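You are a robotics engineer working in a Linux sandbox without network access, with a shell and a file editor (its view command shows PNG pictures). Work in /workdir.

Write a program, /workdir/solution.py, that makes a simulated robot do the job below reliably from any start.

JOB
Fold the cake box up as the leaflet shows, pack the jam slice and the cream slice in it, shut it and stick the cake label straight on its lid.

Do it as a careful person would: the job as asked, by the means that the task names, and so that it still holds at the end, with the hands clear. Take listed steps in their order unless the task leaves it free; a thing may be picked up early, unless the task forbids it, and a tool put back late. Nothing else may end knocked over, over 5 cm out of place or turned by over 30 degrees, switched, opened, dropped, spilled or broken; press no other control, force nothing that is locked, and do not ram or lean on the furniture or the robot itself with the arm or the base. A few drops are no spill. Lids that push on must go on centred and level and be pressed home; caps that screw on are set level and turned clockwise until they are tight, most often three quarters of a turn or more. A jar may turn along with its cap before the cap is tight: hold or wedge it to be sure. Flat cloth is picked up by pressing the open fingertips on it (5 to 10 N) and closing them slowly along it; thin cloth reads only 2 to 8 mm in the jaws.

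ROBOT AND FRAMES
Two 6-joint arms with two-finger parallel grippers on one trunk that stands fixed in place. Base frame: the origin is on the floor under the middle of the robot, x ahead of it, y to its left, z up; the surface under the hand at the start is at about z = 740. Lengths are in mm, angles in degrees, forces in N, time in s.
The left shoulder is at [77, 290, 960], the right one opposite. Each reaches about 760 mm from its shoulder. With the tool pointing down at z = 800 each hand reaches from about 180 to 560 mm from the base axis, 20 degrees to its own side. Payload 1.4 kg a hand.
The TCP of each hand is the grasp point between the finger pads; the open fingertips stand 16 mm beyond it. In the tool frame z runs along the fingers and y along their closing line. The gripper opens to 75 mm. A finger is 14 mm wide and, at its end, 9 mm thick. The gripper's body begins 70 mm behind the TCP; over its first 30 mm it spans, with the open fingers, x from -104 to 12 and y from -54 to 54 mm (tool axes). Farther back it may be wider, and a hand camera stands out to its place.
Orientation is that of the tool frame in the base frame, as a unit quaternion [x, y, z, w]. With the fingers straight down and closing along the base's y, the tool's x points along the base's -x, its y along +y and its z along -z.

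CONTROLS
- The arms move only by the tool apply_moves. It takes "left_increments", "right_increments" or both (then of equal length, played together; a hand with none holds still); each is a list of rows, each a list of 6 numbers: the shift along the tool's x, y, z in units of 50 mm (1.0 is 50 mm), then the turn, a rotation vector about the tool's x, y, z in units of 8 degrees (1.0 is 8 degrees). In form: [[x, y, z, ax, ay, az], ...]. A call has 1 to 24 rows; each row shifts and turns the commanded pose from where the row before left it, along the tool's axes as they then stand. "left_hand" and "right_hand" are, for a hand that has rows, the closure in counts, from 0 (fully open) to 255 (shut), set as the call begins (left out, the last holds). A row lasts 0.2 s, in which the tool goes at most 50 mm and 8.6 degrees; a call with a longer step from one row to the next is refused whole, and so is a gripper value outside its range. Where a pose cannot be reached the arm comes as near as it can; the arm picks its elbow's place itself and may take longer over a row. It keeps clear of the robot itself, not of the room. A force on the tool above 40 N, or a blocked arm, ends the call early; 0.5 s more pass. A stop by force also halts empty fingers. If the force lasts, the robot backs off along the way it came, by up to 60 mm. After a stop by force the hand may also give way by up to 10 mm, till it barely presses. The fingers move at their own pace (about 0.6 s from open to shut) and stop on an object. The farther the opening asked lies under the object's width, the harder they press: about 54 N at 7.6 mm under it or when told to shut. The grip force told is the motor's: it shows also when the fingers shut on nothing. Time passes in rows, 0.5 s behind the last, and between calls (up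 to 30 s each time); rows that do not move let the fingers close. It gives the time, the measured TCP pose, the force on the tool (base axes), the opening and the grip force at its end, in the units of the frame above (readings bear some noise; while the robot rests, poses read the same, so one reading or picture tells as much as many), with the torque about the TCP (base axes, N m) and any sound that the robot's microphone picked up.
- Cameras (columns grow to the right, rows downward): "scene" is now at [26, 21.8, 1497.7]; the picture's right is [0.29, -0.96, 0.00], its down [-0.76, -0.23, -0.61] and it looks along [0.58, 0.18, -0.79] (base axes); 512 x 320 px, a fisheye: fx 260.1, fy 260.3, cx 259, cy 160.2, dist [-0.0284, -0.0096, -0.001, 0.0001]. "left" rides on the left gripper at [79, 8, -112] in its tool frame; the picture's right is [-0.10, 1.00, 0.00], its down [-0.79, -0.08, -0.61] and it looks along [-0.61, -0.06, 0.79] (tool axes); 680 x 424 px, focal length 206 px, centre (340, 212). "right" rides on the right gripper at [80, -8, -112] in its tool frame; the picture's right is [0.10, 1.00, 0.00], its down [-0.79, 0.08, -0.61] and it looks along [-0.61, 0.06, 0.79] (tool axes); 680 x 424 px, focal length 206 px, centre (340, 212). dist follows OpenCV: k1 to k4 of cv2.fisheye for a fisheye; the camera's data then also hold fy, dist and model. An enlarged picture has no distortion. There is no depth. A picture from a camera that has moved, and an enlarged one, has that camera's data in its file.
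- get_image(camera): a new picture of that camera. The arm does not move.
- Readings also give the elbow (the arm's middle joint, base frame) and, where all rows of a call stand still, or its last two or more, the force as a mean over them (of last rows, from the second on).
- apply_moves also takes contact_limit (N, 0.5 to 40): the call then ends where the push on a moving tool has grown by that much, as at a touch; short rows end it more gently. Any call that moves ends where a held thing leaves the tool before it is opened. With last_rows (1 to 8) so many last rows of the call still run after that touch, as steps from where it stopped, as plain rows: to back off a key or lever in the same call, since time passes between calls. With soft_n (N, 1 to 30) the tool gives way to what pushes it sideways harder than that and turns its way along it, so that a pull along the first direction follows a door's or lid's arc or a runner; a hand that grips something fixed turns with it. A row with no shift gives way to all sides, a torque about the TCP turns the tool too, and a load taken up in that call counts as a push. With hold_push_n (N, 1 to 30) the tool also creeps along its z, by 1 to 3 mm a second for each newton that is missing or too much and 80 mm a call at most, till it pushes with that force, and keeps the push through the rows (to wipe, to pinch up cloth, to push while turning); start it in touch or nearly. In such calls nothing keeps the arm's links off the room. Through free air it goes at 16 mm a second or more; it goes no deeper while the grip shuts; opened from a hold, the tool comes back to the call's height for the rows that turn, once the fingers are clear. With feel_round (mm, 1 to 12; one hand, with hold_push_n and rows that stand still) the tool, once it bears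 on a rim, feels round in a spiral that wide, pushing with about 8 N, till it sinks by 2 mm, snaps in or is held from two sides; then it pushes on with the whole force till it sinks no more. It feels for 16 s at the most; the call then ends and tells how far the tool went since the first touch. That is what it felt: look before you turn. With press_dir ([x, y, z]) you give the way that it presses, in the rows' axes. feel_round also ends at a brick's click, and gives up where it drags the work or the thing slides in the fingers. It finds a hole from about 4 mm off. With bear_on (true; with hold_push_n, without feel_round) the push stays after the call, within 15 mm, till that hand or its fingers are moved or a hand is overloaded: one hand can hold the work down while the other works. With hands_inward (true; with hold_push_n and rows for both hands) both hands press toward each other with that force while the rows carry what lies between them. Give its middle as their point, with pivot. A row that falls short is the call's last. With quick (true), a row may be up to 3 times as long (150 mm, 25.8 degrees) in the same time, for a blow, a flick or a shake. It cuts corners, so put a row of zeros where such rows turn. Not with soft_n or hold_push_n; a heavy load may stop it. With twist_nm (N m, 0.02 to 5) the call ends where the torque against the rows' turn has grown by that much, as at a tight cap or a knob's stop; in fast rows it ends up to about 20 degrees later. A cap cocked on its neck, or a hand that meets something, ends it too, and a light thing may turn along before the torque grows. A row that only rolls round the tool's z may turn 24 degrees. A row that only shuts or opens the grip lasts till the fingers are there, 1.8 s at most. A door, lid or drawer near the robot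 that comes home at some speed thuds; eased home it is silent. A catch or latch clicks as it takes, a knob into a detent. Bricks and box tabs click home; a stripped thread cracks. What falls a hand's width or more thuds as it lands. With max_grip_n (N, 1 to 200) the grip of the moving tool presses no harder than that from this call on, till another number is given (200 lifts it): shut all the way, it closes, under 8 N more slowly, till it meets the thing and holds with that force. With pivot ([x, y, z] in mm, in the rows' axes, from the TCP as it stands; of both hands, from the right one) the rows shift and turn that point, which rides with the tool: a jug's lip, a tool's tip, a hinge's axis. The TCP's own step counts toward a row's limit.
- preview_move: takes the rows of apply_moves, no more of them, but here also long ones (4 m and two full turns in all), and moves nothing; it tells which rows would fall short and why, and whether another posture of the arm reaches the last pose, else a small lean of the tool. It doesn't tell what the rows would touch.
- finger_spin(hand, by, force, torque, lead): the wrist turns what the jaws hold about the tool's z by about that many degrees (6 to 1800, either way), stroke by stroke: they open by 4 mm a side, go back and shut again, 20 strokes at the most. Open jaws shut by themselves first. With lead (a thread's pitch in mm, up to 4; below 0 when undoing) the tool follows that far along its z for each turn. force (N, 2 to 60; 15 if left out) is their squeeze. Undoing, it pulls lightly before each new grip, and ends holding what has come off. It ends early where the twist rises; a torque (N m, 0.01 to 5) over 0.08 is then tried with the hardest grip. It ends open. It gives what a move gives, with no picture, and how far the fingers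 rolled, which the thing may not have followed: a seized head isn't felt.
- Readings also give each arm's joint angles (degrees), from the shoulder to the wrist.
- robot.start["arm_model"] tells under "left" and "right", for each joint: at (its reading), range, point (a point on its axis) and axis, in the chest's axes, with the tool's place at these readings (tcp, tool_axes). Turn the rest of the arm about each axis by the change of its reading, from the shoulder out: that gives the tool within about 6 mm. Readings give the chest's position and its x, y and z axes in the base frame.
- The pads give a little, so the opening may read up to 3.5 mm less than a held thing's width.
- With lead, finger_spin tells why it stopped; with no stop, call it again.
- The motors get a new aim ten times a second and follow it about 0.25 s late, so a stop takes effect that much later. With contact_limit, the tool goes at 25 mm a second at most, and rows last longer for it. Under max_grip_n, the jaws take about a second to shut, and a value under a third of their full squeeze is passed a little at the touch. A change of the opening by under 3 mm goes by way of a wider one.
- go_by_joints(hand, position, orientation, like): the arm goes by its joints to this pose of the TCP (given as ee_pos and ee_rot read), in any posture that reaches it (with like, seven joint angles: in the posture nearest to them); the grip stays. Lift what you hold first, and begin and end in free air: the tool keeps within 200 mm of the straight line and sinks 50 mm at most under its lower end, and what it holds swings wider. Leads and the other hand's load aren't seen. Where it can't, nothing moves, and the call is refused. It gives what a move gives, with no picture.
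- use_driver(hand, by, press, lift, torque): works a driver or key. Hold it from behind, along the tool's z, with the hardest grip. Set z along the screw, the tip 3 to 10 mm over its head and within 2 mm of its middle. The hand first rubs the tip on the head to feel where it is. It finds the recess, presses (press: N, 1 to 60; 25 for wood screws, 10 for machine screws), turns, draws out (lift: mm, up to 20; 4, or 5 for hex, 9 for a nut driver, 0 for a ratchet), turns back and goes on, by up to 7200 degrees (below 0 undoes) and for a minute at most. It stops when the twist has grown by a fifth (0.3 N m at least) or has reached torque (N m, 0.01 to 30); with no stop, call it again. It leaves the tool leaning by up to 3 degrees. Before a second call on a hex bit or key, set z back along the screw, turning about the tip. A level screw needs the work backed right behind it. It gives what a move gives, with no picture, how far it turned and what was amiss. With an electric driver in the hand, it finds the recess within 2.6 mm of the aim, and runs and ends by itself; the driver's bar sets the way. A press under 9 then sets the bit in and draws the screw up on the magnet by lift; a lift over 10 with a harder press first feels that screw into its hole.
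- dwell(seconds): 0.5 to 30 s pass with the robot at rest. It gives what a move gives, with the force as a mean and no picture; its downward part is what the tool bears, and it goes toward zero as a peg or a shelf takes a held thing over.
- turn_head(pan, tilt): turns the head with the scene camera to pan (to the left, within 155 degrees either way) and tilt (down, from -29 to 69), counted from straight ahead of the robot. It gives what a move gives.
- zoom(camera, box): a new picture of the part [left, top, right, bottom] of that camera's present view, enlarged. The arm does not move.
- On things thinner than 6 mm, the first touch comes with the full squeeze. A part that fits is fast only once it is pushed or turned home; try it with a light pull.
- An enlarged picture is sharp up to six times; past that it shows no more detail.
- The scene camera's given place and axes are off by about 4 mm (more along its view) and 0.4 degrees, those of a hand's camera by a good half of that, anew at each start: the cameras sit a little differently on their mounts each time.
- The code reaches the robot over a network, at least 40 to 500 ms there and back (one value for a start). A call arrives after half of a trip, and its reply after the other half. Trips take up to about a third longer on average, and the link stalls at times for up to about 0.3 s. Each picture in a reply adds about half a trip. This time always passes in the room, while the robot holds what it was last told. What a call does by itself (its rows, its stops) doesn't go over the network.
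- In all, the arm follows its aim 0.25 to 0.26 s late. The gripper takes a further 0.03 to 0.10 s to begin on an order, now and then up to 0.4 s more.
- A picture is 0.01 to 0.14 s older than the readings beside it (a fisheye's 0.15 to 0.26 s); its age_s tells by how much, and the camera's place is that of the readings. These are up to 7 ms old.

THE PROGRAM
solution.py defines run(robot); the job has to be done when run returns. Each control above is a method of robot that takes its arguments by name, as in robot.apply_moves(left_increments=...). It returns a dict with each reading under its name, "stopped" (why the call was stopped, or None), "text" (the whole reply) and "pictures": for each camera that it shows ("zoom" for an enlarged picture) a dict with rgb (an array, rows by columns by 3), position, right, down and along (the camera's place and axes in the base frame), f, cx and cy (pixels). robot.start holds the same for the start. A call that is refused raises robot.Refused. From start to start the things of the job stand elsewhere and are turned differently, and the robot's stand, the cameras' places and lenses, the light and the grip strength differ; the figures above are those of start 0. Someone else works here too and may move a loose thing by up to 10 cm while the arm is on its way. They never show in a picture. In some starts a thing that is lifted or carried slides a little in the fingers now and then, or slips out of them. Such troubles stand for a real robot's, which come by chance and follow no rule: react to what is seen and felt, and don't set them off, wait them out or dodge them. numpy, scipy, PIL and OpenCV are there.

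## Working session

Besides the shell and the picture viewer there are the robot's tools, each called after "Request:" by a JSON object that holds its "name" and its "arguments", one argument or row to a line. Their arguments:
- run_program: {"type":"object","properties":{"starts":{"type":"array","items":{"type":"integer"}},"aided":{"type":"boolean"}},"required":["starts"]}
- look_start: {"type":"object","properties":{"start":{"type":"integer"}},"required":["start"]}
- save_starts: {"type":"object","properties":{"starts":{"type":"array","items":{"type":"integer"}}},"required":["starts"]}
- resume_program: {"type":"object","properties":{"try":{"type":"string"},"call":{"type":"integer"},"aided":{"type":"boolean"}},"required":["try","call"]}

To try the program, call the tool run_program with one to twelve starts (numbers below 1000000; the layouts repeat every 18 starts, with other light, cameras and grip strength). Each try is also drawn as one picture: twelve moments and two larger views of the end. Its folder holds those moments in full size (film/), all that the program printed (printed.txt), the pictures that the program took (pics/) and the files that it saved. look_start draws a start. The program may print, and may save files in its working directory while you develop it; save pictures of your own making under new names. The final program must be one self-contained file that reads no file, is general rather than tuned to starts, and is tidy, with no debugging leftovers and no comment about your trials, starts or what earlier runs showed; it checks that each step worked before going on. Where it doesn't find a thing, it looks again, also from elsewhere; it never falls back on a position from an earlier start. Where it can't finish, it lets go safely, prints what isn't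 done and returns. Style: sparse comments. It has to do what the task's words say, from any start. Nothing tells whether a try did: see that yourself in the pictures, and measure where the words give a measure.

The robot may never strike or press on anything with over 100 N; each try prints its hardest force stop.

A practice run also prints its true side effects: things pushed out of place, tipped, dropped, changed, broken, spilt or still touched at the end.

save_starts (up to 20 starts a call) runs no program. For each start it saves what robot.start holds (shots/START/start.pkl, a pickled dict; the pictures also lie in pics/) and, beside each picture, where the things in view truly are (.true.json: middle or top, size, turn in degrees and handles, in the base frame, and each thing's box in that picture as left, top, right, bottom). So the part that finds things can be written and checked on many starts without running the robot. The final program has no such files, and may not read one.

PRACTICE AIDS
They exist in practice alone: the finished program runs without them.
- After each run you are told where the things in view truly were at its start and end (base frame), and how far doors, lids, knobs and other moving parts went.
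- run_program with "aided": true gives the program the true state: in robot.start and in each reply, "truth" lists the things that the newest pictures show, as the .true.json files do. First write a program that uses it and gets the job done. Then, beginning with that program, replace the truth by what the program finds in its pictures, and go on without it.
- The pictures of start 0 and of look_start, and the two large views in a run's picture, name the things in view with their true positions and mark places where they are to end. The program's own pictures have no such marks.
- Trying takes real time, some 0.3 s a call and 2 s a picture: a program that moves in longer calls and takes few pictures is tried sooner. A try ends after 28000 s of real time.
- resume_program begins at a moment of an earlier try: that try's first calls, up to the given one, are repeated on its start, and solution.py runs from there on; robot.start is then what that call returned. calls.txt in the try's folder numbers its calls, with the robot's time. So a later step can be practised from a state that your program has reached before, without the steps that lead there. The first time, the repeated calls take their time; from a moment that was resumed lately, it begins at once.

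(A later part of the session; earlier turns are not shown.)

```bash
cd /workdir; ls dev | tail -40; wc -l dev/f?.py; cat dev/mk.py; cat dev/f2.py
```

```text
ls.py
lt.py
lu.py
ly.py
lz.py
m1.py
m2.py
mk.py
mp.py
mq.py
mv.py
mv2.py
off.py
pk.py
recal.pkl
recal.py
rect.py
s1.py
s1_080.py
s1_old.py
s2.py
s3.py
s3_080.py
s3_083.py
sag.py
sh.py
sol_083.py
sup.py
t_hold.py
tev.py
tr.py
trk.py
vis.py
vis0.py
wh.py
x0.py
x1.py
x2.py
x3.py
x4.py
  171 dev/f0.py
  325 dev/f1.py
  377 dev/f2.py
   47 dev/f3.py
  110 dev/fr.py
   10 dev/fv.py
 1040 total
"""python3 dev/mk.py [dev|peek|final]"""
import ast,sys,re,io,tokenize
mode=sys.argv[1] if sys.argv[1:] else 'dev'
src=''.join(open(f'/workdir/dev/f{i}.py').read() for i in range(4))
if mode!='final':
    open('/workdir/solution.py','w').write(src+f'PEEK={mode=="peek"}\n'+open('/workdir/dev/dbg.py').read()); compile(open('/workdir/solution.py').read(),'s','exec'); sys.exit()
DEV=re.compile(r'dev_\w+|note|st|peek|touch|tell|glance')
class Strip(ast.NodeTransformer):
    def visit_Expr(s,n):
        if isinstance(n.value,ast.Call) and isinstance(n.value.func,ast.Name) and DEV.fullmatch(n.value.func.id): return None
        return s.generic_visit(n)
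    def visit_Name(s,n): n.id={'V':'vec','Vv':'V'}.get(n.id,n.id); return n
    def visit_arg(s,n): n.arg={'Vv':'V'}.get(n.arg,n.arg); return n
    def visit_FunctionDef(s,n):
        n.name={'V':'vec'}.get(n.name,n.name); return s.generic_visit(n)
tree=Strip().visit(ast.parse(src))
U=ast._Unparser
def bare_tuple(s,v):
    if isinstance(v,ast.Tuple) and len(v.elts)>1: s.items_view(s.traverse,v.elts)
    else: s.traverse(v)
def visit_Return(s,n):
    s.fill('return')
    if n.value: s.write(' '); bare_tuple(s,n.value)
def visit_Assign(s,n):
    s.fill()
    for t in n.targets: s.set_precedence(ast._Precedence.TUPLE,t); s.traverse(t); s.write(' = ')
    if isinstance(n.targets[0],ast.Tuple) and len(ast.unparse(n.value))+len(ast.unparse(n.targets[0]))<105: bare_tuple(s,n.value)
    else: s.traverse(n.value)
def visit_Ret(s,n):
    if n.value is not None and len(ast.unparse(n.value))<100: visit_Return(s,n)
    else: old_return(s,n)
def visit_Call(s,n):
    if len(n.args)==1 and not n.keywords and isinstance(n.args[0],ast.GeneratorExp): s.set_precedence(ast._Precedence.ATOM,n.func); s.traverse(n.func); s.traverse(n.args[0])
    else: old_call(s,n)
def visit_Constant(s,n):
    if isinstance(n.value,str) and '\\' in n.value: s.write("r'"+n.value+"'")
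    else: old_const(s,n)
old_return,old_call,old_const=U.visit_Return,U.visit_Call,U.visit_Constant
U.visit_Return,U.visit_Assign,U.visit_Call,U.visit_Constant=visit_Ret,visit_Assign,visit_Call,visit_Constant
for n in ast.walk(tree):
    if getattr(n,'body',None)==[]: raise SystemExit(f'empty body at {n.lineno}')
WIDTH=120
def wrap(line):
    if len(line)<=WIDTH or line.lstrip().startswith(('"""','#')): return [line]
    indent=len(line)-len(line.lstrip()); toks=[]
    try:
        for t in tokenize.generate_tokens(io.StringIO(line.strip()+'\n').readline): toks.append(t)
    except tokenize.TokenError: pass
    depth=0; cuts=[]; fs=0; target=False
    for t in toks:
        if t.string=='in': target=False
        if target: continue
        if t.string=='for': target=True
        if t.type==tokenize.FSTRING_START: fs+=1
        if t.type==tokenize.FSTRING_END: fs-=1
        if fs: continue
        if t.string in('(','[','{'): depth+=1; cuts.append((t.end[1]+indent,depth+.8))
        elif t.string in(')',']','}'): depth-=1
        elif depth and t.string==',': cuts.append((t.end[1]+indent,depth))
        elif depth and t.string in('for','if','else','and','or'): cuts.append((t.start[1]+indent,depth-.2))
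        elif depth and t.string in('+','-','|','&') and line[t.end[1]+indent]==' ': cuts.append((t.start[1]+indent,depth+.4))
    out=[]; at=0; pad=''
    while len(pad)+len(line[at:].lstrip() if at else line)>WIDTH:
        ok=[(d-2.2*(c-at)/WIDTH,c) for c,d in cuts if c>at+(12 if at else indent+8) and len(pad)+c-at<=WIDTH]
        if not ok: print('LONG',line); break
        c=min(ok)[1]; out.append(pad+(line[at:c].strip() if at else line[:c].rstrip())); at=c; pad=' '*(indent+(8 if line.rstrip().endswith(':') else 4))
    return out+[pad+line[at:].strip() if at else line]
lines=[]
for node in tree.body:
    text=ast.unparse(ast.Module([node],[])) if node is tree.body[0] else ast.unparse(node); block=isinstance(node,(ast.FunctionDef,ast.ClassDef)); comment=text.startswith("'# ") or text.startswith('"# ')
    kind='block' if block else 'comment' if comment else 'import' if isinstance(node,(ast.Import,ast.ImportFrom)) else 'doc' if node is tree.body[0] else 'plain'
    if lines:
        if last=='comment': lines+=['']*(1 if kind=='plain' else 2)
        elif 'block' in(kind,last) or comment: lines+=['','']
        elif kind!=last or text=='import cv2': lines+=['']
    last=kind
    for l in text.split('\n'):
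        m=re.fullmatch(r'''(\s*)(?:"""|'|")(# .*?)(?:"""|'|")''',l)
        if m: l=m[1]+m[2]
        if not l.strip() and lines and lines[-1].rstrip().endswith(':'): continue
        lines+=wrap(l)
ends={n.end_lineno for f in ast.walk(ast.parse('\n'.join(lines))) if isinstance(f,ast.FunctionDef) for n in ast.walk(f) if n is not f and isinstance(n,ast.FunctionDef)}
lines=[x for i,l in enumerate(lines,1) for x in ([l,''] if i in ends and i<len(lines) and lines[i].strip() else [l])]
text='\n'.join(lines)+'\n'
def bare(t): return ast.dump(ast.parse(re.sub(r'''(?m)^\s*(?:"""|'|")?# .*\n''','',t)))
U.visit_Return,U.visit_Call,U.visit_Constant=old_return,old_call,old_const
assert bare(text)==bare(ast.unparse(tree)+'\n')
open(sys.argv[2] if sys.argv[2:] else '/workdir/solution.py','w').write(text); print(len(lines),'lines')
'# ---- creasing the blank'
def release(b,h):
    """Lets go of what the hand holds or pins down, by the way noted for it."""
    before,gap,after=b.exits.pop(h)
    if before: b.go(h,*before); b.grip(h,gap)
    b.go(h,25,*after)
def pin(b,h,P,R,N,side,up=80):
    """Holds the card down at P with the force N."""
    spot=(0,8*side,16); b.go(h,tip(P+Z*70,R,spot),35,tip(P+Z*6,R,spot),gap=0); b.settle(h); unmoved(b); peek(b,h)
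    b.exits[h]=((),0,[tip(P,R,spot,-Z*3),tip(P+Z*8,R,spot),45,tip(P+Z*up,R,spot)]); b.go(h,15,tip(P,R,spot,-Z*4),tip(P,R,spot,-Z*N))
def against(b,h,*way,share=.6,turn=8.5):
    """One hand works while the other, which pins the card, pushes back."""
    p,R,F,spot=b.aim[OTHER[h]]
    b.path(**{h:way,OTHER[h]:[(p,R,Z*F[2]-w[2]*(share,share,0),spot) for w in way if not np.isscalar(w)]},turn=turn)
def arc(hinge,out,camera,spot=-8):
    """Way points round a hinge: angle, radius, height, the tool's lean, and forces inward, down and onward."""
    R=frame(-Z,camera); spot=(0,spot*np.sign(R[:,1]@out),16)
    def point(a,r,up=0,lean=-3,inward=0,down=0,onward=0):
        d=out*cosd(a)+Z*sind(a)
        return tip(hinge+d*r+Z*up,rot(cross(Z,out),lean)@R,spot,-d*inward-Z*down+(Z*cosd(a)-out*sind(a))*onward)
    return point
def lift(b,h,f,L,*then,push=7):
    """Raises a flat panel of length L by pushing on its edge."""
    b.go(h,f(0,L+8,65),35,f(0,L+8,5),gap=0); b.settle(h,2); peek(b,h); edge=f(0,L,0,-3,push+1,4)
    against(b,h,8,f(0,L+8,0,-3,0,5),f(0,L,0,-3,3,5),edge,edge,5,f(6,L,0,-3,push),f(12,L,0,-1,push),8,f(20,L,0,7,push),f(30,L,0,18,push),*[f(*p) for p in then],turn=6)
def side_flap(b,h,v):
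    """Creases the inner wall on this hand's side; it then stands upright and serves as a handle."""
    W,U,Vv=look(b,*HANDS); k=np.sign(Vv[0]); U,Vv=U*k,Vv*k; s=SIDE[h]; g=OTHER[h]; end='r' if s*k>0 else 'l'; R=frame(-Z,-Vv); L=55.3
    touch(b,end+'ow',end+'wt',end+'iw'); tell(b,end+'ow',end+'wt',end+'iw')
    b.move(**{h:tip(W(k*s*215,k*v,110),R),g:tip(W(k*s*20,k*v,110),rot(Vv,-s*30)@R)})
    pin(b,g,W(k*s*98,k*v,1.5),rot(Vv,-s*48)@R,11,s); b.expect(**{end+'wt':(70,30),end+'iw':(4,8)})
    shut_jaws,wide,half=(arc(W(k*s*138,k*v,0),s*U,-Vv,spot) for spot in(-8,29,24)); a=41; lift(b,h,shut_jaws,L,(a,L,0,30,4.5))
    for _ in range(3):
        short=TABLE+34-b.at(h)[2]
        if short<1.2: break
        a+=1.6*short; against(b,h,8,shut_jaws(a,L,0,34,4))
    st(b,'lift',h); against(b,h,15,shut_jaws(27,L+13,0,18))
    '# the inner finger keeps the outer wall down, so that the right crease takes the bend'
    b.go(h,25,wide(0,L+10,22,6),wide(0,L+10,5,2.5),gap=58); b.settle(h); st(b,'rest',h)
    meet=((0,L+8,0,2.2,0,4),(0,L,0,2.2,2,4),(0,L,0,2.2,6,3),(0,L,0,2.2,6,3)); rise=((18,L,0,20,4.5),(24,54,0,32,3.5),(30,52,0,44,2.5),(37,46,0,53,1.5))
    against(b,h,8,*[wide(*p) for p in meet],5,wide(6,L,0,4,6),wide(12,L,0,11,5),8,*[wide(*p) for p in rise],turn=6)
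    b.go(h,8,half(42,32,0,55,1.5,0,1),half(44,18,0,55,2,0,2),gap=48); st(b,44,h)
    over=((62,19,0,55,-1,0,2.5),(85,22,0,55,-1.5,0,2.5),(104,25,0,55,-1.5,0,3),(120,26,0,55,-1.5,0,3),(129,26,0,57,-1,0,3)); b.go(h,8,*[half(*p) for p in over])
    b.go(h,15,shut_jaws(132,36,0,56,0,0,3),gap=0); b.go(h,8,shut_jaws(144,31,0,48,0,0,4),shut_jaws(155,26,0,42,0,0,6)); st(b,155,h)
    b.go(h,15,*[shut_jaws(*p) for p in((140,28,0,42),(110,32,0,38),(70,45,0,30))],30,shut_jaws(65,90,0,20)); touch(b,**{end+'wt':78,end+'iw':4}); release(b,g); st(b,'flap',h)
    confirm(b,*HANDS,**{end+'wt':48})
def lid_wing(b,h):
    W,U,Vv=look(b,*HANDS); s=SIDE[h]; g=OTHER[h]; hinge=h[0]+'lw'; R=rot(Vv,-s*35)@rot(U,12)@frame(-Z,-Vv); f=arc(W(s*77.3,148,0),s*U,-Vv); r=34
    touch(b,hinge); tell(b,hinge,'l')
    b.move(**{h:f(0,52,70),g:tip(W(-s*5,123,80),R)}); pin(b,g,W(s*4,123,1.5),R,12,s); b.expect(**{hinge:(90,35)})
    rise=((45,44,0,26,5,0,.5),(58,44,0,35,4,0,1),(70,42,0,35,3,0,1.5),(85,38,0,35,2,0,2),(100,r,0,33,1,0,2)); lift(b,h,f,44.1,*rise,push=6); st(b,95,h)
    b.go(h,8,f(120,r,0,30,0,0,2),f(145,r,0,33,0,0,3),f(163,r,2,33,0,4)); st(b,173,h); force=4
    for _ in range(3):
        high=b.at(h)[2]-TABLE-5.6
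        if high<1: break
        force+=1.5+.3*high; b.go(h,8,f(167,r,2,33,0,force),hold=1); st(b,round(force),h)
    b.go(h,15,f(130,r,0,30),f(85,r+3,0,20),30,f(75,75,0,10)); touch(b,**{hinge:90}); release(b,g); st(b,'wing',h)
    confirm(b,*HANDS,**{hinge:74})
def start_front(b):
    """Raises the front wall a little; it is creased hard once the back wall is done."""
    W,U,Vv=look(b,*HANDS); f=arc(W(-22,-46,0),-Vv,-U); R=rot(U,-35)@frame(-Z,-U); touch(b,'fw'); tell(b,'fw','lfe','rfe')
    b.move(left=tip(W(-22,40,100),R),right=f(0,60,90)); pin(b,'left',W(-22,22,1.5),R,16,1); b.expect(fw=(40,18),lfe=(-10,10),rfe=(-10,10))
    lift(b,'right',f,52,(45,52,0,28,6,0,1),(58,52,0,40,4,0,2),(70,48,0,42,3,0,3),(78,45,0,42,1,0,4)); st(b,75,'right')
    b.go('right',15,f(50,50,0,42),f(30,64,0,35),30,f(50,100,0,10)); touch(b,fw=42); release(b,'left'); st(b,'front','right'); confirm(b,*HANDS,fw=22)
def tuck_flap(b):
    W,U,Vv=look(b,*HANDS); f=arc(W(-22,187.6,0),Vv,-U); R=frame(-Z,-U); touch(b,'tf'); tell(b,'bw','l','tf')
    b.move(left=f(0,55,65),right=tip(W(-22,-10,85),rot(U,20)@R)); pin(b,'right',W(-22,138,1.5),rot(U,35)@R,16,-1); b.expect(tf=(50,22))
    rise=((45,46,0,26,6,0,1),(58,46,0,35,4,0,2),(70,44,0,35,3,0,3),(85,40,0,35,2,0,4),(100,36,0,33,1,0,5),(112,35,0,30,0,0,6)); lift(b,'left',f,46.4,*rise); st(b,110,'left')
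    b.go('left',12,f(80,38,0,25),f(45,44,0,25),25,f(40,80,5,25)); release(b,'right'); touch(b,tf=58); confirm(b,*HANDS,tf=28)
def back_wall(b):
    """Leads the lid by its tuck flap so that the back wall creases hard and the lid stays bent back."""
    W,U,Vv=look(b,*HANDS); h='left'; R=frame(-Z,-U); start=np.cumsum([b.A[n] for n in('bw','l','tf')]); e=slant(Vv); tell(b,'fw','bw','l','tf','rbe')
    def f(wall,lid,flap,push=0,onward=0,r=22):
        P=W(-22,46,.7)+52*e(wall)+89.6*e(lid)+r*e(flap)
        return tip(P,rot(U,flap-90)@rot(Vv,-15)@R,F=-push*e(lid)+onward*e(lid+90))
    def lead(*way):
        against(b,h,18,*[f(*p) for p in way],share=.5,turn=7); touch(b,'tf','l',bw=min(way[-1][0],162),l=way[-1][1]-way[-1][0],tf=way[-1][2]-way[-1][1]); st(b,way[-1],h)
    b.move(left=f(*start,r=85),right=tip(W(-22,-10,105),rot(U,20)@R)); pin(b,'right',W(-26,-16,1.5),rot(U,33)@R,18,-1); touch(b,'tf','l')
    b.go(h,f(*start,r=62),gap=24); b.settle(h); peek(b,h); b.go(h,15,f(*start)); b.grip(h,0,35); st(b,'grip',h)
    b.expect(bw=(72,20),l=(-58,15),tf=(46,8),lbe=(-22,12),rbe=(-22,12))
    if start[0]<30:
        lead((15,22,60,-2,1),(35,47,72,-2,1),(58,70,88,-2,1),(78,88,96,-1,1)); lead((65,65,82,-1,0),(45,35,55,0,-1),(35,12,36,2,-1)); lead((48,2,36,5))
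    lead((65,0,45,6),(90,8,55,7,-1),(112,22,66,8,-1)); lead((135,40,74,9,-1),(155,50,78,11,-1)); lead(*[(165,56,76,14,0)]*3)
    lead((155,50,80,7),(135,40,84,4),(112,22,92,2),(95,0,100,2)); lead((92,20,100),(90,45,100,0,1))
    b.grip(h,30); b.go(h,f(90,40,95,r=65)); touch(b,bw=76,l=-58,tf=50,lbe=-22,rbe=-22); release(b,'right'); st(b,'back',h); confirm(b,*HANDS,bw=60)
def front_wall(b):
    W,U,Vv=look(b,*HANDS); a=max(b.A['fw'],25); h='right'; f=arc(W(-32,-46,0),-Vv,-U); R=rot(U,-9)@frame(-Z,-U); touch(b,'fw'); tell(b,'fw','lfe','rfe','bw','l')
    over=[tip(W(-62,v,z),rot(Vv,-12)@R) for v,z in((120,170),(40,165))]; b.path(left=[*over,tip(W(-32,14,105),R)],right=[f(a-12,75,10,48)])
    pin(b,'left',W(-32,24,1.5),R,16,1,105); b.exits['left'][2].extend(over[::-1]); b.expect(fw=(85,15),lfe=(-32,8),rfe=(-32,8))
    b.go(h,15,f(a-12,52,0,48),8,f(a,44,0,48,0,0,1),f(max(a,65),41,0,48,0,0,3),f(95,40,0,48,0,0,5),f(120,40,0,48,0,0,6)); st(b,120,h)
    b.go(h,8,f(145,40,0,46,0,0,7),f(170,40,6,44,0,8),f(170,40,6,44,0,14),hold=2); st(b,168,h)
    b.go(h,15,f(160,40,6,44,0,5),f(130,40,0,46),f(85,42,0,46),30,f(75,80,0,40)); touch(b,fw=88,lfe=-36,rfe=-36); release(b,'left'); st(b,'front',h); confirm(b,*HANDS,fw=76)
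'# ---- moving the blank about'
def handle_at(b,end):
    """Where along the box open jaws come down round the upright inner wall."""
    top=b.A[end+'wt']
    return np.clip(137.9+4.7*cosd(top)+38*cosd(top+b.A[end+'iw']),130,165)
def track(b,start,goal,A):
    """Places and axes of the box on its way, kept between the robot and the leaflet."""
    P=np.vstack(corners(A)); way=[]
    for t in np.linspace(0,1,9):
        O=start[0]+(goal[0]-start[0])*t; B=rot(Z,start[1]+(goal[1]-start[1])*t); x=P@B[0]
        if 0<t<1: O[0]=max(min(O[0],b.table['foot']-x.max()),180-x.min())
        way.append((O,B))
    return way
def slide_box(b,h,s,goal):
    """Slides the box to a place and turn, by the inner wall at its right (s = 1) or left end."""
    look(b,*HANDS); way=track(b,(b.O,goal[1]+turned(heading(b.B)-goal[1])),goal,b.A); u=handle_at(b,'r' if s>0 else 'l'); touch(b,'riw','liw'); tell(b)
    def f(O,B,up=0,u=141):
        toward=np.sign((shoulder(h)-O-B[:,0]*s*141)@B[:,0])
        for lean in range(0,22,3):
            Q=B@rot(Y,toward*lean)@rot(X,18*(b.A['bw']>30)); w=tip(O+B@V(s*u,0,2)+Q@Z*(26+up),Q@frame(-Z,-s*SIDE[h]*Y))
            if slack(h,*w[:2])>8: break
        return w
    b.go(h,f(*way[0],50,u),f(*way[0],32,u),gap=45); b.settle(h); unmoved(b); peek(b,h); b.go(h,15,f(*way[0],0,u)); b.grip(h,0,20); b.O,b.B=way[-1]; touch(b,*PANELS)
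    b.go(h,35,*[f(*w) for w in way[1:]],turn=7,hold=1); b.grip(h,45); touch(b); b.go(h,f(*way[-1],55)); st(b,'carried',h); look(b,*HANDS)
< truncated lines 253-335 >
...rn=4); touch(b,fw=angle-2); st(b,'held',h)
    if x: b.O=b.O+(b.at(h)-b.O-b.B@V(s*u,-46,0))*(1,1,0)
def finger_depth(R,n,height):
    """How far the shut fingers stand out from their tip's middle along n, up to this height above it."""
    P=V(*[(x,y*(8+.3*d),-d) for d in range(0,50,3) for x in(7.5,-7.5-.84*d) for y in(1,-1)])@R.T
    return (P[P[:,2]<height]@n).max()
def ear(b,h,wall):
    """Sweeps the ear of the front ('f') or back ('b') wall round into the box."""
    hold_front(b,OTHER[h],47 if h=='right' else 44); W,U,Vv=look(b,h); s=SIDE[h]; t=1 if wall=='b' else -1; hinge=h[0]+wall+'e'; a=min(b.A[hinge],-10); upright=b.A[wall+'w']; Q=rot(U,t*(upright-90))
    touch(b,**{wall+'w':upright,hinge:a}); tell(b,wall+'w',hinge,h[0]+'lw','l')
    def f(a,roll,near,out,z,r,force=0,up=0):
        d,n=(Q@(s*U*cosd(x)-t*Vv*sind(x)) for x in(a,a+90)); R=expm(cross(Z,s*U*out-Vv*near))@frame(-Z,s*U*sind(roll)-Vv*cosd(roll))
        P=W(s*83.3,t*46,.7)+d*r+Q@Z*z-n*(.8+finger_depth(R,n,43-z))-R[:,2]*up
        return tip(P,R,F=n*force+Z*(20<a<130 and force>0))
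    if wall=='f':
        first=(a-18,55,5,7,24,28); half=((a+5,55,7,10,24,28,.5),(0,55,14,20,24,28,1),(30,50,18,21,24,28,1.5),(60,35,20,14,24,28,1.5),(90,15,19,5,24,28,1.7))
        rest=((120,12,15,3,25,28,1.7),(148,14,8,2,27,28,2),(175,16,3,1,27,28,2.5)); off=((150,14,8,2,27,28),(115,12,15,3,25,28),(80,15,19,5,24,28),(62,20,19,7,26,28))
    else:
        z=20 if upright>82 else 13; first=(a-13,112,-10,33,25,35); half=((a+5,104,-8,30,25,33,.5),(10,80,0,22,26,30,1),(40,45,15,16,26,30,1.7),(68,10,27,14,25,32,2.2),(95,-15,33,14,24,33,2.5))
        rest=((122,-22,36,10,z+2,33,2.7),(148,-15,38,4,z,33,2.7),(174,0,38,0,z,32,2.7)); off=((150,-15,38,4,z,33),(115,-22,36,10,z+2,33),(80,-5,30,14,24,33),(62,10,27,14,26,32))
    b.go(h,f(*first,up=70),f(*first,up=32),gap=0); b.settle(h); peek(b,h); b.go(h,15,f(*first)); b.expect(**{hinge:(88,35)}); touch(b,wall+'w',hinge); st(b,'at',h)
    if wall=='b' and h=='right': b.expect(bw=(62,10),lbe=(-10,8))
    b.go(h,12,*[f(*p) for p in half]); st(b,90,h); b.go(h,10,*[f(*p) for p in rest],hold=1); st(b,170,h)
    b.go(h,15,*[f(*p) for p in off]); touch(b,wall+'w',hinge,**{hinge:88}); b.go(h,25,f(*off[-1],up=60)); peek(b,h); st(b,'ear',h); touch(b); confirm(b,h,**{hinge:68})
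def hold_back(b,h):
    """Stands the back wall upright by the ear at the end that is still flat."""
    W,U,Vv=look(b,h); s=SIDE[h]; start,bent=b.A['bw'],b.A[h[0]+'be']; touch(b,bw=start,**{h[0]+'be':bent})
    def along(a): return s*U*cosd(a)-Vv*sind(a)
    def f(angle,bent=-10,up=0,down=0):
        R=rot(U,max(angle-90,(angle-90)*.4))@rot(cross(Z,along(-10)),24)@frame(-Z,along(-10))
        return tip(W(s*83.3,46,.7)+rot(U,angle-90)@(along(bent)*27+Z*24)-R[:,2]*up,R,F=-Z*down)
    b.go(h,f(start,bent,70),f(start,bent,35),gap=36); b.settle(h); peek(b,h); b.go(h,15,f(start,bent)); touch(b,'bw',h[0]+'be'); b.go(h,f(start+3),gap=14); b.grip(h,0,45); st(b,'ear held',h)
    b.exits[h]=([f(85)],24,[f(85,up=35),f(85,up=70)]); b.expect(bw=(86,2.5)); touch(b,'bw',h[0]+'be',bw=86)
    b.go(h,6,f(82,down=5),f(97,down=9),turn=4,hold=2); st(b,'upright',h); b.go(h,6,f(86,down=4),turn=4,hold=1); st(b,'eased',h)
def start_side(b,h):
    """Pulls the outer wall off the table by the inner wall."""
    W,U,Vv=look(b,h); s=SIDE[h]
    def f(a,lean,up=0):
        Q=rot(Vv,-s*lean)
        return tip(W(s*(85.6+53*cosd(a)),-8,53*sind(a))+Q@Z*(24+up),Q@rot(U,15)@frame(-Z,-Vv))
    R=f(0,-6)[1]; P=W(s*handle_at(b,h[0]),-8,24); touch(b,*[h[0]+n for n in('ow','wt','iw')]); b.go(h,tip(P+Z*65,R),tip(P+Z*38,R),gap=42); b.settle(h); peek(b,h); b.go(h,15,tip(P,R)); b.grip(h,0,25)
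    touch(b,*[h[0]+n for n in('fe','be','ow','wt','iw')]); b.go(h,12,f(0,0),f(20,5),f(40,10),f(58,12)); st(b,'pull',h); b.go(h,15,f(40,12),f(25,12)); b.grip(h,30); b.go(h,25,f(25,0,25))
def side_wall(b,h):
    """Raises the outer wall, rolls the inner wall over the ears and pinches its tab into the slot."""
    g=OTHER[h]; hold_front(b,g,47 if h=='right' else 44); W,U,Vv=look(b,h); s=SIDE[h]; start=b.A[h[0]+'ow']; tell(b,'fw','bw',*[h[0]+n for n in('fe','be','ow','wt','iw')])
    def f(u,z,lean,gap,inward=0,down=0):
        return tip(W(s*u,-4,z),rot(Vv,s*lean)@rot(U,22)@frame(-Z,-Vv),(0,-s*gap/2,16),-s*U*inward-Z*down)
    def outside(a,push): return f(86.3+52.3*cosd(a),52.3*sind(a)-11,0,75,push,-1)
    def way_out(gap): return [20,f(83+gap/2,40,0,gap),40,f(83+gap/2,90,0,gap)]
    def expect(**hinges): b.expect(**{h[0]+n:prior for n,prior in hinges.items()})
    if start<15: start_side(b,h); b.go(h,25,f(168,82,0,75))
    b.go(h,25,f(150,78,0,75),f(147,62,0,75),gap=75); peek(b,h); b.go(h,25,f(147,8,0,75)); st(b,'free',h); expect(ow=(88,3),wt=(90,5),iw=(80,8),fe=(89,2),be=(89,2))
    b.go(h,7,outside(22,0),outside(22,4),outside(40,4),outside(58,3),outside(75,2)); st(b,75,h); b.go(h,8,f(92,42,0,75,1),f(88,42,20,75),f(88,43,45,75)); st(b,'tilt',h)
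    '# the inner wall jams on the ears unless the outer wall stands upright'
    b.go(h,f(88,43,45,40),gap=40,hold=1); push=np.clip((s*U@(b.at(h)-b.O)-88.5)/5,0,1.3); b.go(h,f(88,43,45,40,push)); st(b,'erect %.1f'%push,h)
    b.go(h,8,f(88,40,0,40,push,1),f(88,26,0,40,push/2,2),f(88,9,0,40,0,3),3.5,f(88,3,0,40,0,4),f(88,2,0,40,0,7),hold=1); st(b,'down',h)
    clicks=b.clicks; b.exits[h]=([f(86.5,3,0,6,0,1)],44,way_out(44))
    for gap in(28,18,11):
        b.go(h,4,f(87,3,0,gap,0,2),gap=gap,hold=2); st(b,gap,h)
        if gap==18 and h=='right':
            touch(b,'fw','bw',**{'r'+n:88 for n in('ow','wt','iw')}); release(b,g); hold_back(b,g); touch(b,*[h[0]+n for n in('fe','be','ow','wt','iw')]); st(b,gap,h)
    for force in(5,8,3,6):
        if b.clicks>clicks: break
        b.go(h,5,f(87,13,0,11),gap=11); b.grip(h,0,force); st(b,'pinch',h)
        for down in(4+force,8+force):
            if b.clicks==clicks: b.go(h,4,f(86.5,3,0,6,0,down),hold=3); st(b,'slide',h)
        b.go(h,f(86.5,3,0,6,0,1))
    '# an inner wall that has not clicked home springs open and would wedge between narrow jaws'
    gap=18 if b.clicks>clicks else 44; b.exits[h]=([b.aim[h]],gap,way_out(gap)); touch(b,*[h[0]+n for n in('fe','be','ow','wt','iw')],**{h[0]+n:90 for n in('fe','be','ow','wt','iw')}); release(b,h); peek(b,h); st(b,'side',h)
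    if h=='right': touch(b,'bw','lbe'); release(b,g)
    if b.clicks>clicks: expect(ow=(89.5,2),wt=(93,3),iw=(86,3))
    else: expect(ow=(75,15),iw=(70,15))
    touch(b); confirm(b,*[k for k in HANDS if k not in b.exits],**{h[0]+'ow':80,h[0]+'iw':70})
def wing_in(b,h):
    """Pushes the lid's wing back upright if it has been knocked outward."""
    hinge=h[0]+'lw'; b.expect(**{hinge:(90,12)}); W,U,Vv=look(b,h); s=SIDE[h]; e=slant(Vv); wall=b.A['bw']; lid=wall+b.A['l']; tell(b,hinge,'l','bw')
    def f(a,r):
        P=W(s*(78+r*cosd(a)),46,0)+52*e(wall)+52*e(lid)+e(lid+90)*r*sind(a)
        return tip(P,rot(Vv,s*24)@rot(U,12)@frame(-Z,-Vv),(0,-8*s,16))
    if b.A[hinge]<85:
        touch(b,hinge); b.go(h,25,f(62,62),f(52,38),gap=0); b.settle(h); b.go(h,8,f(75,31),f(92,30),f(108,30),hold=1); st(b,'wing in',h)
        b.go(h,15,f(85,31),f(60,40),30,f(62,75)); st(b,'wing',h); confirm(b,h,**{hinge:76})
'# ---- the lid and its label'
def follow(b,h,bias,across,*way,gap=None):
    """Goes through the way points and makes up, across the given axis, for what the load holds the fingers back."""
    for p,R,F,spot in way:
        for _ in range(4):
            b.go(h,8,(p+bias,R,F,spot),turn=5,gap=gap); miss=p+R@V(*spot)-b.at(h); miss-=across*(miss@across); bias=np.clip(bias+.8*miss,-25,25)
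            if norm(miss)<1.6: break
        st(b,np.round(b.B.T@bias)[1:],h)
    return bias
def backstop(b,h):
    """Sets the shut fingers against the back wall; gives how far behind its place that wall's top then is."""
    U,Vv=b.B.T[:2]; s=SIDE[h]; R=rot(Vv,s*58)@rot(U,-11)@frame(-Z,-Vv); wall=46.8+42/np.tan(np.radians(b.A['bw']))
    def f(u,v,z,force=0): return tip(b.O+b.B@V(s*u,v,z),R,(7.5,0,16),-Vv*force)
    way=[f(150,-10,95),f(135,70,85),f(40,66,45),f(-10,62,35)]; b.go(h,*way,gap=0); b.settle(h); b.exits[h]=((),0,[way[3],48,*way[2::-1]]); touch(b,'bw')
    b.go(h,6,f(-10,wall+2,35),f(-10,wall,35,1.5),hold=2); st(b,'backstop',h)
    return (b.at(h)-b.O)@Vv-wall
def tuck_in(b,h):
    """Bends the tuck flap in and leads the lid by it into the box, while the other hand keeps the box from sliding."""
    s=SIDE[h]; g=OTHER[h]; hold_front(b,g,42,42,4,90,max(350,b.table['edge']+60))
    W,U,Vv=look(b,h); e=slant(Vv); hinge=W(s*36,46,.7)+52*e(b.A['bw']); lid,flap=b.A['bw']+b.A['l'],b.A['tf']; tell(b,'fw','bw','l','tf','llw','rlw')
    def tool(lean): return rot(U,lean)@rot(Vv,s*15)@frame(-Z,s*U)
    far=np.sign(tool(0)[:,1]@Vv)
    def edge(lid,flap,lean,force=0,shift=0): return tip(hinge+89.6*e(lid)+46.4*e(lid+flap)+shift,tool(lean),(7.5,-far*34,3),-force*e(lid))
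    def push(lid,flap,lean,force,gap=44):
        outer=8*(lid+flap<180+lean); P=hinge+89.6*e(lid)+(29+outer)*e(lid+flap)-.75*e(lid+flap+90)
        return tip(P,tool(lean),(7.5,-far*(gap/2+outer),16),-force*e(lid))
    def press(lid,lean,gap,force,up=0): return tip(hinge+60*e(lid)-.75*e(lid+90)+Z*up,tool(lean),(7.5,far*gap/2,16),-Z*force)
    touch(b,'tf','l'); b.go(h,edge(lid,flap,28,0,Vv*20+Z*35),30,edge(lid,flap,28,0,Vv*20-Z*4),gap=44); bias=follow(b,h,np.zeros(3),U,edge(lid,flap,28,0,Vv*8)); peek(b,h)
    b.expect(l=(93,8))
    bias=follow(b,h,bias,U,edge(lid+1,flap+7,28,1,-Z*3),edge((lid+55)/2,(flap+70)/2,28,1.5),edge(53,71,24,2.5),push(64,87,15,3),push(73,99,6,3.5),push(80,104,-2,3.8))
    bias=follow(b,h,bias,U,push(88,104,-7,3.8,38),gap=38); touch(b,'fw',l=2,tf=108); release(b,g); hinge=hinge+Vv*backstop(b,g); touch(b,'tf','l','llw','rlw'); glance(b)
    down=((100,107,-8),(112,109,-3),(125,111,10),(137,111,22),(147,111,30),(156,109,30)); bias=follow(b,h,bias,U,*[push(*p,4,38) for p in down]); touch(b,'tf','l','llw','rlw',l=68,tf=105); glance(b)
    for lid,lean,gap,force in((160,20,42,2),(163,8,54,2),(172,-5,62,3),(180,-5,62,4)): bias=follow(b,h,bias,U,press(lid,lean,gap,force),gap=gap); touch(b,'tf','l',l=88,tf=90)
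    p,*rest=press(180,-5,62,7); b.go(h,6,(p+bias,*rest),hold=2); st(b,'home',h)
    b.go(h,6,press(180,-5,62,0),press(180,-5,62,0,12),30,press(180,-5,62,0,70)); st(b,'shut',h); release(b,g)
def press_home(b,h):
    """Presses the lid down and draws it forward, so that the tuck flap bears on the front wall."""
    W,U,Vv=look(b,*HANDS); s=SIDE[h]; R=rot(U,25)@rot(Vv,s*15)@frame(-Z,s*U); far=np.sign(R[:,1]@Vv); touch(b,'l','tf','fw'); tell(b,'fw','bw','l','tf')
    def f(gap,z,force=0): return tip(W(s*25,-7,z),R,(7.5,far*gap/2,16),-Z*force)
    b.go(h,f(70,120),f(70,85),gap=70); b.settle(h); b.go(h,10,f(70,54),f(70,53,8),hold=2); b.expect(l=(90,10),tf=(85,10),bw=(88,2.5)); st(b,'pressed',h)
    for gap in(58,49,44,39,50,62): b.go(h,6,f(gap,53,8 if gap<60 else 0),gap=gap,max_grip_n=6,hold=3); st(b,gap,h)
    b.go(h,10,f(62,70),35,f(62,120),max_grip_n=200); st(b,'left',h)
def lid_down(b):
    """Measures the box, and tells whether its lid covers the slices or has sprung back."""
    if b.prior['l'][0]>0:
        b.expect(l=(93,8),tf=(84,8),llw=(88,5),rlw=(88,5))
        with suppress(Upset):
            W=look(b,*HANDS,least=.82)[0]; mouth=V(*[[W(u,v,52) for u in range(-66,67,4)] for v in range(-30,37,4)])
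            if sample(b.sight.card.astype(np.float32),project(b.sight.c,mouth)).mean()>.9: return True
    b.expect(l=(-58,15),tf=(46,8),llw=(90,12),rlw=(90,12)); look(b,*HANDS)
    return False
def shut_lid(b):
    down=lid_down(b); h='left' if b.O[1]>15 else 'right'
    if not down and b.A['l']<-20: tuck_in(b,h); down=lid_down(b)
    if not down: raise Upset('the tuck flap has missed the box')
    press_home(b,h); confirm(b,*HANDS,l=82)
def check_label(b,h):
    """A label that is well held shows its strawberry between the fingers, above their tips."""
    c=b.hand_view(h)[0]; p,R=b.pose(h); y,z=np.meshgrid(np.arange(-14,15.),np.arange(-40,61.))
    red=cv2.blur(tones(sample(c['rgb'],project(c,p+np.stack(np.broadcast_arrays(-45,y,z),-1)@R.T)))[...,1],(9,7)); note('  held',16-z.flat[red.argmax()],round(float(red.max()-np.median(red)),2))
    if red.max()-np.median(red)<.6 or z.flat[red.argmax()]>10: raise Upset('the label is not in the fingers')
def take_label(b,h):
    """Bows the label up between the fingers, so that they keep off its glue."""
    b.stow(h); look(b,OTHER[h]); P,yaw=locate(b,LABEL); along=rot(Z,yaw)[:,1]; R=frame(-Z,-along); P=P-along*24.5
    b.go(h,tip(P+Z*60,R),tip(P+Z*25,R),gap=62); b.settle(h,2); P=close_look(b,h,LABEL)-along*24.5; b.go(h,tip(P+Z*12,R),8,tip(P+Z*5,R)); b.settle(h,2)
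    def depth(): return P[2]-b.at(h)[2]
    for k in range(5):
        if depth()<3.2: b.nudge(h,-Z*min(4-depth(),6)-along*2*(k>2),4)
    '# sinking while the jaws close slowly makes the label bow upward'
    b.grip(h,52); b.exits[h]=([tip(P+Z*4,R)],58,[tip(P+Z*60,R)]); note('  sunk',round(depth(),1)); b.nudge(h,-Z*7,1,gap=38.5,max_grip_n=6,hold=1); note('  sunk',round(depth(),1),b.gap(h))
    for _ in range(3):
        if depth()<8.5 or b.gap(h)>45: b.nudge(h,-Z*2-along*1.5,1.2,hold=1); note('  sunk',round(depth(),1),b.gap(h))
    b.grip(h,38.5,rows=2); b.go(h,8,tip(P+Z*8,R),hold=1); check_label(b,h)
    b.exits[h]=((25,tip(P+Z*40,R),8,tip(P+Z*2,R)),*b.exits[h][1:]); b.go(h,20,tip(P+Z*40,R),hold=1); check_label(b,h)
def on_lid(b,c):
    score,P,yaw=find(c,LABEL,b.O+b.B@V(22,0,54),40,heading(b.B),(210,130,145)); note('  label',round(score,2),(P-b.O)@b.B,round(yaw-heading(b.B),1))
    return (P,yaw) if score>.5 else None
def lay_label(b):
    h='right'; take_label(b,h); touch(b,'l'); W=bring_over(b,h,lambda W:[tip(W(22,-27,z),frame(-Z,-b.B[:,1])) for z in(115,80)])
    U,Vv=b.B.T[:2]; R=frame(-Z,-Vv); Q=W(22,-27,54.5); b.settle(h,2); peek(b,h); b.go(h,8,tip(Q,R),hold=1); b.settle(h); st(b,'lay',h); del b.exits[h]
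    '# small steps let the bow out gently, so that the label drops straight'
    for gap in(43,46.5,50,58): b.grip(h,gap,rows=2)
    for _ in range(3):
        b.go(h,10,tip(Q+Z*30,R),hold=1)
        if on_lid(b,b.hand_view(h)[0]): return
        '# it may cling to a finger: wipe its far end on to the lid'
        b.go(h,10,tip(Q+Z*2,R),*[tip(Q,rot(U,-lean)@R,(-7.5,0,16)) for lean in(10,32)],hold=2)
    raise Upset('the label is not on the lid')
def press_label(b):
    h='right'; look(b,*HANDS); found=on_lid(b,b.sight.c)
    if not found: raise Upset('the label is not on the lid')
    P,yaw=found; along=rot(Z,yaw)[:,1]; R=frame(-Z,-along); touch(b,'l'); b.go(h,tip(P+Z*50,R),gap=12)
    for v in(0,-24,24):
        Q=P+along*v; b.go(h,tip(Q+Z*12,R),hold=1); b.go(h,8,tip(Q,R),tip(Q,R,F=-Z*5),hold=2); b.go(h,15,tip(Q+Z*12,R))
    b.go(h,tip(Q+Z*70,R)); confirm(b,*HANDS,l=82); found=on_lid(b,b.sight.c)
    if not found: raise Upset('the label is not on the lid')
    if abs(found[1]-heading(b.B))>10: raise Undone('the label sits crooked')
```

```bash
cd /workdir; grep -n "" dev/f2.py | sed -n 118,206p
```

```text
118:def feeder_points(b):
119:    P,yaw=b.things[LABEL]
120:    return P+V(*[(u,v,0) for u in np.linspace(-60,60,5) for v in np.linspace(-35,108,5)])@rot(Z,yaw).T
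121:def first_hand(b):
122:    """The hand with more room at its side flap."""
123:    O,B=b.O,b.B; feeder=(feeder_points(b)-O)@B
124:    if B[0,1]<0 or((feeder[:,0]<335)&(abs(feeder[:,1]-15)<130)).any(): return 'left'
125:    room={h:slack(h,*tip(O+B@V(s*175,-18,30),B@rot(Y,s*52)@frame(-Z,-Y))[:2]) for h,s in SIDE.items()}
126:    return 'right' if room['left']<min(3,room['right']) else 'left'
127:def stages(b):
128:    """Where the blank lies for the flaps, for the walls and for the rest."""
129:    feeder=feeder_points(b); edge=b.table['edge']
130:    def place(x,y,yaw,near,far,right,depth):
131:        x=min(x,b.table['foot']-depth); close=feeder[(feeder[:,0]>x-near)&(feeder[:,0]<x+far),1]
132:        return V(x,max([y,*close+right]),TABLE),yaw
133:    return [place(max(315,edge+14),-10,-90,110,140,325,238),place(max(355,edge+70),-70,0,130,90,260,160),place(max(360,edge+70),-10,-90,130,240,280,180)]
134:def free_room(b,stops,hands):
135:    """The table's points in steps of 5 mm, and how far each is from where the blank and the left hand will be."""
136:    def block(u0,u1,v0,v1): return V((u0,v0,0),(u1,v0,0),(u1,v1,0),(u0,v1,0))
137:    k=np.sign(b.B[0,1]); flaps=((b.O,b.B*(k,k,1)),(stops[-3][0],rot(Z,-90))); taken=[stops[-2][0]+block(-60,60,187,285)]
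138:    taken+=[O+block(-290,0,-50,100)@B.T for h,(O,B) in zip(hands,flaps) if h=='left']
139:    for start,goal in zip([(b.O,heading(b.B))]+stops,stops): taken+=[O+P@B.T for O,B in track(b,start,goal,{}) for P in corners({})]
140:    free=np.ones((200,200),np.uint8)
141:    for P in taken: cv2.fillConvexPoly(free,np.round((P[:,:2]+(0,300))/5).astype(np.int32),0)
142:    return *np.meshgrid(np.arange(0,1000.,5),np.arange(-300,700.,5)),cv2.distanceTransform(free,cv2.DIST_L2,5)*5
143:'# ---- the slices'
144:def slice_grip(turn,lean): return rot(Z,turn)@rot(Y,-lean)@DOWN
145:def in_reach(P,R):
146:    P=V(*P[:2],TABLE+7)
147:    return all(slack('left',*tip(P+Z*z,R)[:2])>6 for z in(0,55)) and not on_deck(*tip(P,R)[:2])
148:def grasps(P,yaw,leans,skews=(0,)):
149:    """The turns and leans with which the left hand can take a slice, the best first."""
150:    turns=[t for skew in skews for t in sorted(turned(yaw+skew+k) for k in(0,180)) if abs(t+25)<120]
151:    return [(turn,lean) for lean in leans for turn in turns if in_reach(P,slice_grip(turn,lean))]
152:def check_grip(b,name):
153:    if not 32<b.gap('left')<50: del b.exits['left']; raise Upset(f'the {name} is not in the fingers')
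154:def take_slice(b,name,choices):
155:    if not choices: raise Upset(f'the {name} is out of reach')
156:    h='left'; R=slice_grip(*choices[0]); P=V(*b.things[name][0][:2],TABLE+7); touch(b,'base','low','lwt','liw'); note('  take',name,P,choices[0])
157:    b.go(h,tip(P+Z*90,R),tip(P+Z*45,R),gap=68); b.settle(h); P=close_look(b,h,name)-Z*20; b.go(h,15,tip(P,R)); b.grip(h,0,8)
158:    b.exits[h]=((25,tip(P+Z*90,R),tip(P+Z*8,R),tip(P,R)),68,[tip(P+Z*90,R)]); b.go(h,35,tip(P+Z*55,R)); note('  gap',b.gap(h)); check_grip(b,name)
159:    return choices[0]
160:def make_room(b,name,x,y,room,least=55):
161:    """Sets the slice down elsewhere if it is in the blank's way, or lies badly for packing."""
162:    P,yaw=locate(b,name); other=b.things[SLICES[name==SLICES[0]]][0]
163:    if room.flat[np.hypot(x-P[0],y-P[1]).argmin()]>least and grasps(P,yaw,(20,)): return
164:    barred=(x<max(b.table['edge']+55,310))|(x>540)|(y<100)|(y>min(b.table['wall']-100,470))|(np.hypot(x-other[0],y-other[1])<105)
165:    k=(np.minimum(room,75)-.05*np.hypot(x-400,y-330)-1e3*barred).argmax(); Q=V(x.flat[k],y.flat[k],TABLE+7)
166:    turn,lean=take_slice(b,name,grasps(P,yaw,(0,15,25,35,45))+grasps(P,yaw,(15,25,35,45),(15,-15,30,-30,40,-40)))
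167:    turn=max((0,-25,25,-50,-75,-100),key=lambda t:in_reach(Q,slice_grip(t,lean))); R=slice_grip(turn,lean); note('  to',Q,turn,'room',room.flat[k])
168:    b.go('left',35,tip(Q+Z*55,R)); check_grip(b,name); b.exits['left']=((35,tip(Q+Z*8,R),tip(Q,R),tip(Q,R)),68,[48,tip(Q+Z*90,R)]); release(b,'left'); b.things[name]=(Q+Z*20,turn)
169:    if norm((locate(b,name)[0]-Q)[:2])>35: raise Upset(f'the {name} is not where it was put')
170:def bring_over(b,h,way):
171:    """Carries what the hand holds over the box; again if the box is moved meanwhile."""
172:    start=b.aim[h]
173:    for _ in range(3):
174:        W=look(b)[0]; b.go(h,35,*way(W))
175:        if not moved(b): return W
176:        b.go(h,35,*way(W)[::-1],start)
177:    raise Upset('the box does not stay in place')
178:def in_box(b,name):
179:    at=(locate(b,name)[0]-b.O)@b.B; note('  in box',at)
180:    return abs(at[0])<68 and abs(at[1])<28
181:def pack(b,name,u):
182:    h='left'; b.stow(h); look(b,'right')
183:    if in_box(b,name): return
184:    lean=take_slice(b,name,grasps(*b.things[name],(20,28,12),(0,10,-10,25,-25)))[1]; touch(b); p,R=b.aim[h][:2]; b.go(h,35,(p+Z*30,R))
185:    def way(W): return [tip(W(*P),slice_grip(heading(b.B)+90,lean)) for P in((-190,-8,95),(u,2,88),(u,2,66))]
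186:    Q=bring_over(b,h,way)(u,2,8.5); R=slice_grip(heading(b.B)+90,lean); check_grip(b,name); b.settle(h,2); peek(b,h)
187:    b.go(h,15,tip(Q+Z*6,R)); b.settle(h); b.exits[h]=((8,tip(Q,R),tip(Q,R)),50,[tip(Q+Z*90,R)]); note('  down',b.gap(h)); release(b,h); peek(b,h); b.things[name]=(Q+Z*20,heading(b.B)+90)
188:    if not in_box(b,name): raise Upset(f'the {name} is not in the box')
189:'# ---- setting up the tray'
190:def hold_front(b,h,u,lean=39,down=9,angle=88,x=None):
191:    """Takes the front wall and presses the box down by it; with x, draws the box there and squares it first."""
192:    if h in b.exits: return
193:    U,Vv=look(b,*HANDS)[1:]; start=min(b.A['fw'],90); s=SIDE[h]; touch(b,'fw'); tell(b,'fw','bw')
194:    def f(a,back=0,down=0):
195:        R=rot(U,90-a)@rot(Vv,s*lean)@frame(-Z,s*U)
196:        return tip(b.O+b.B@V(s*u,-46-28*cosd(a),28*sind(a))-R[:,2]*back+Z*back*.3,R,F=-Z*down)
197:    b.go(h,f(start,65),f(start,32),gap=30); b.settle(h); unmoved(b); peek(b,h); b.go(h,15,f(start)); b.grip(h,0,30)
198:    if x: b.O=V(x,max(b.O[1],-25),TABLE); b.B=rot(Z,np.clip(heading(b.B),-94,-86)); U,Vv=b.B.T[:2]; start=angle; touch(b,*PANELS); b.go(h,20,f(start),turn=4); b.settle(h,2); touch(b,'fw')
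199:    b.exits[h]=([f(87)],24,[f(86,35),f(86,70)]); b.expect(fw=(87,2.5)); b.go(h,10,f(start,0,4),f(angle,0,down),turn=4); touch(b,fw=angle-2); st(b,'held',h)
200:    if x: b.O=b.O+(b.at(h)-b.O-b.B@V(s*u,-46,0))*(1,1,0)
201:def finger_depth(R,n,height):
202:    """How far the shut fingers stand out from their tip's middle along n, up to this height above it."""
203:    P=V(*[(x,y*(8+.3*d),-d) for d in range(0,50,3) for x in(7.5,-7.5-.84*d) for y in(1,-1)])@R.T
204:    return (P[P[:,2]<height]@n).max()
205:def ear(b,h,wall):
206:    """Sweeps the ear of the front ('f') or back ('b') wall round into the box."""
```

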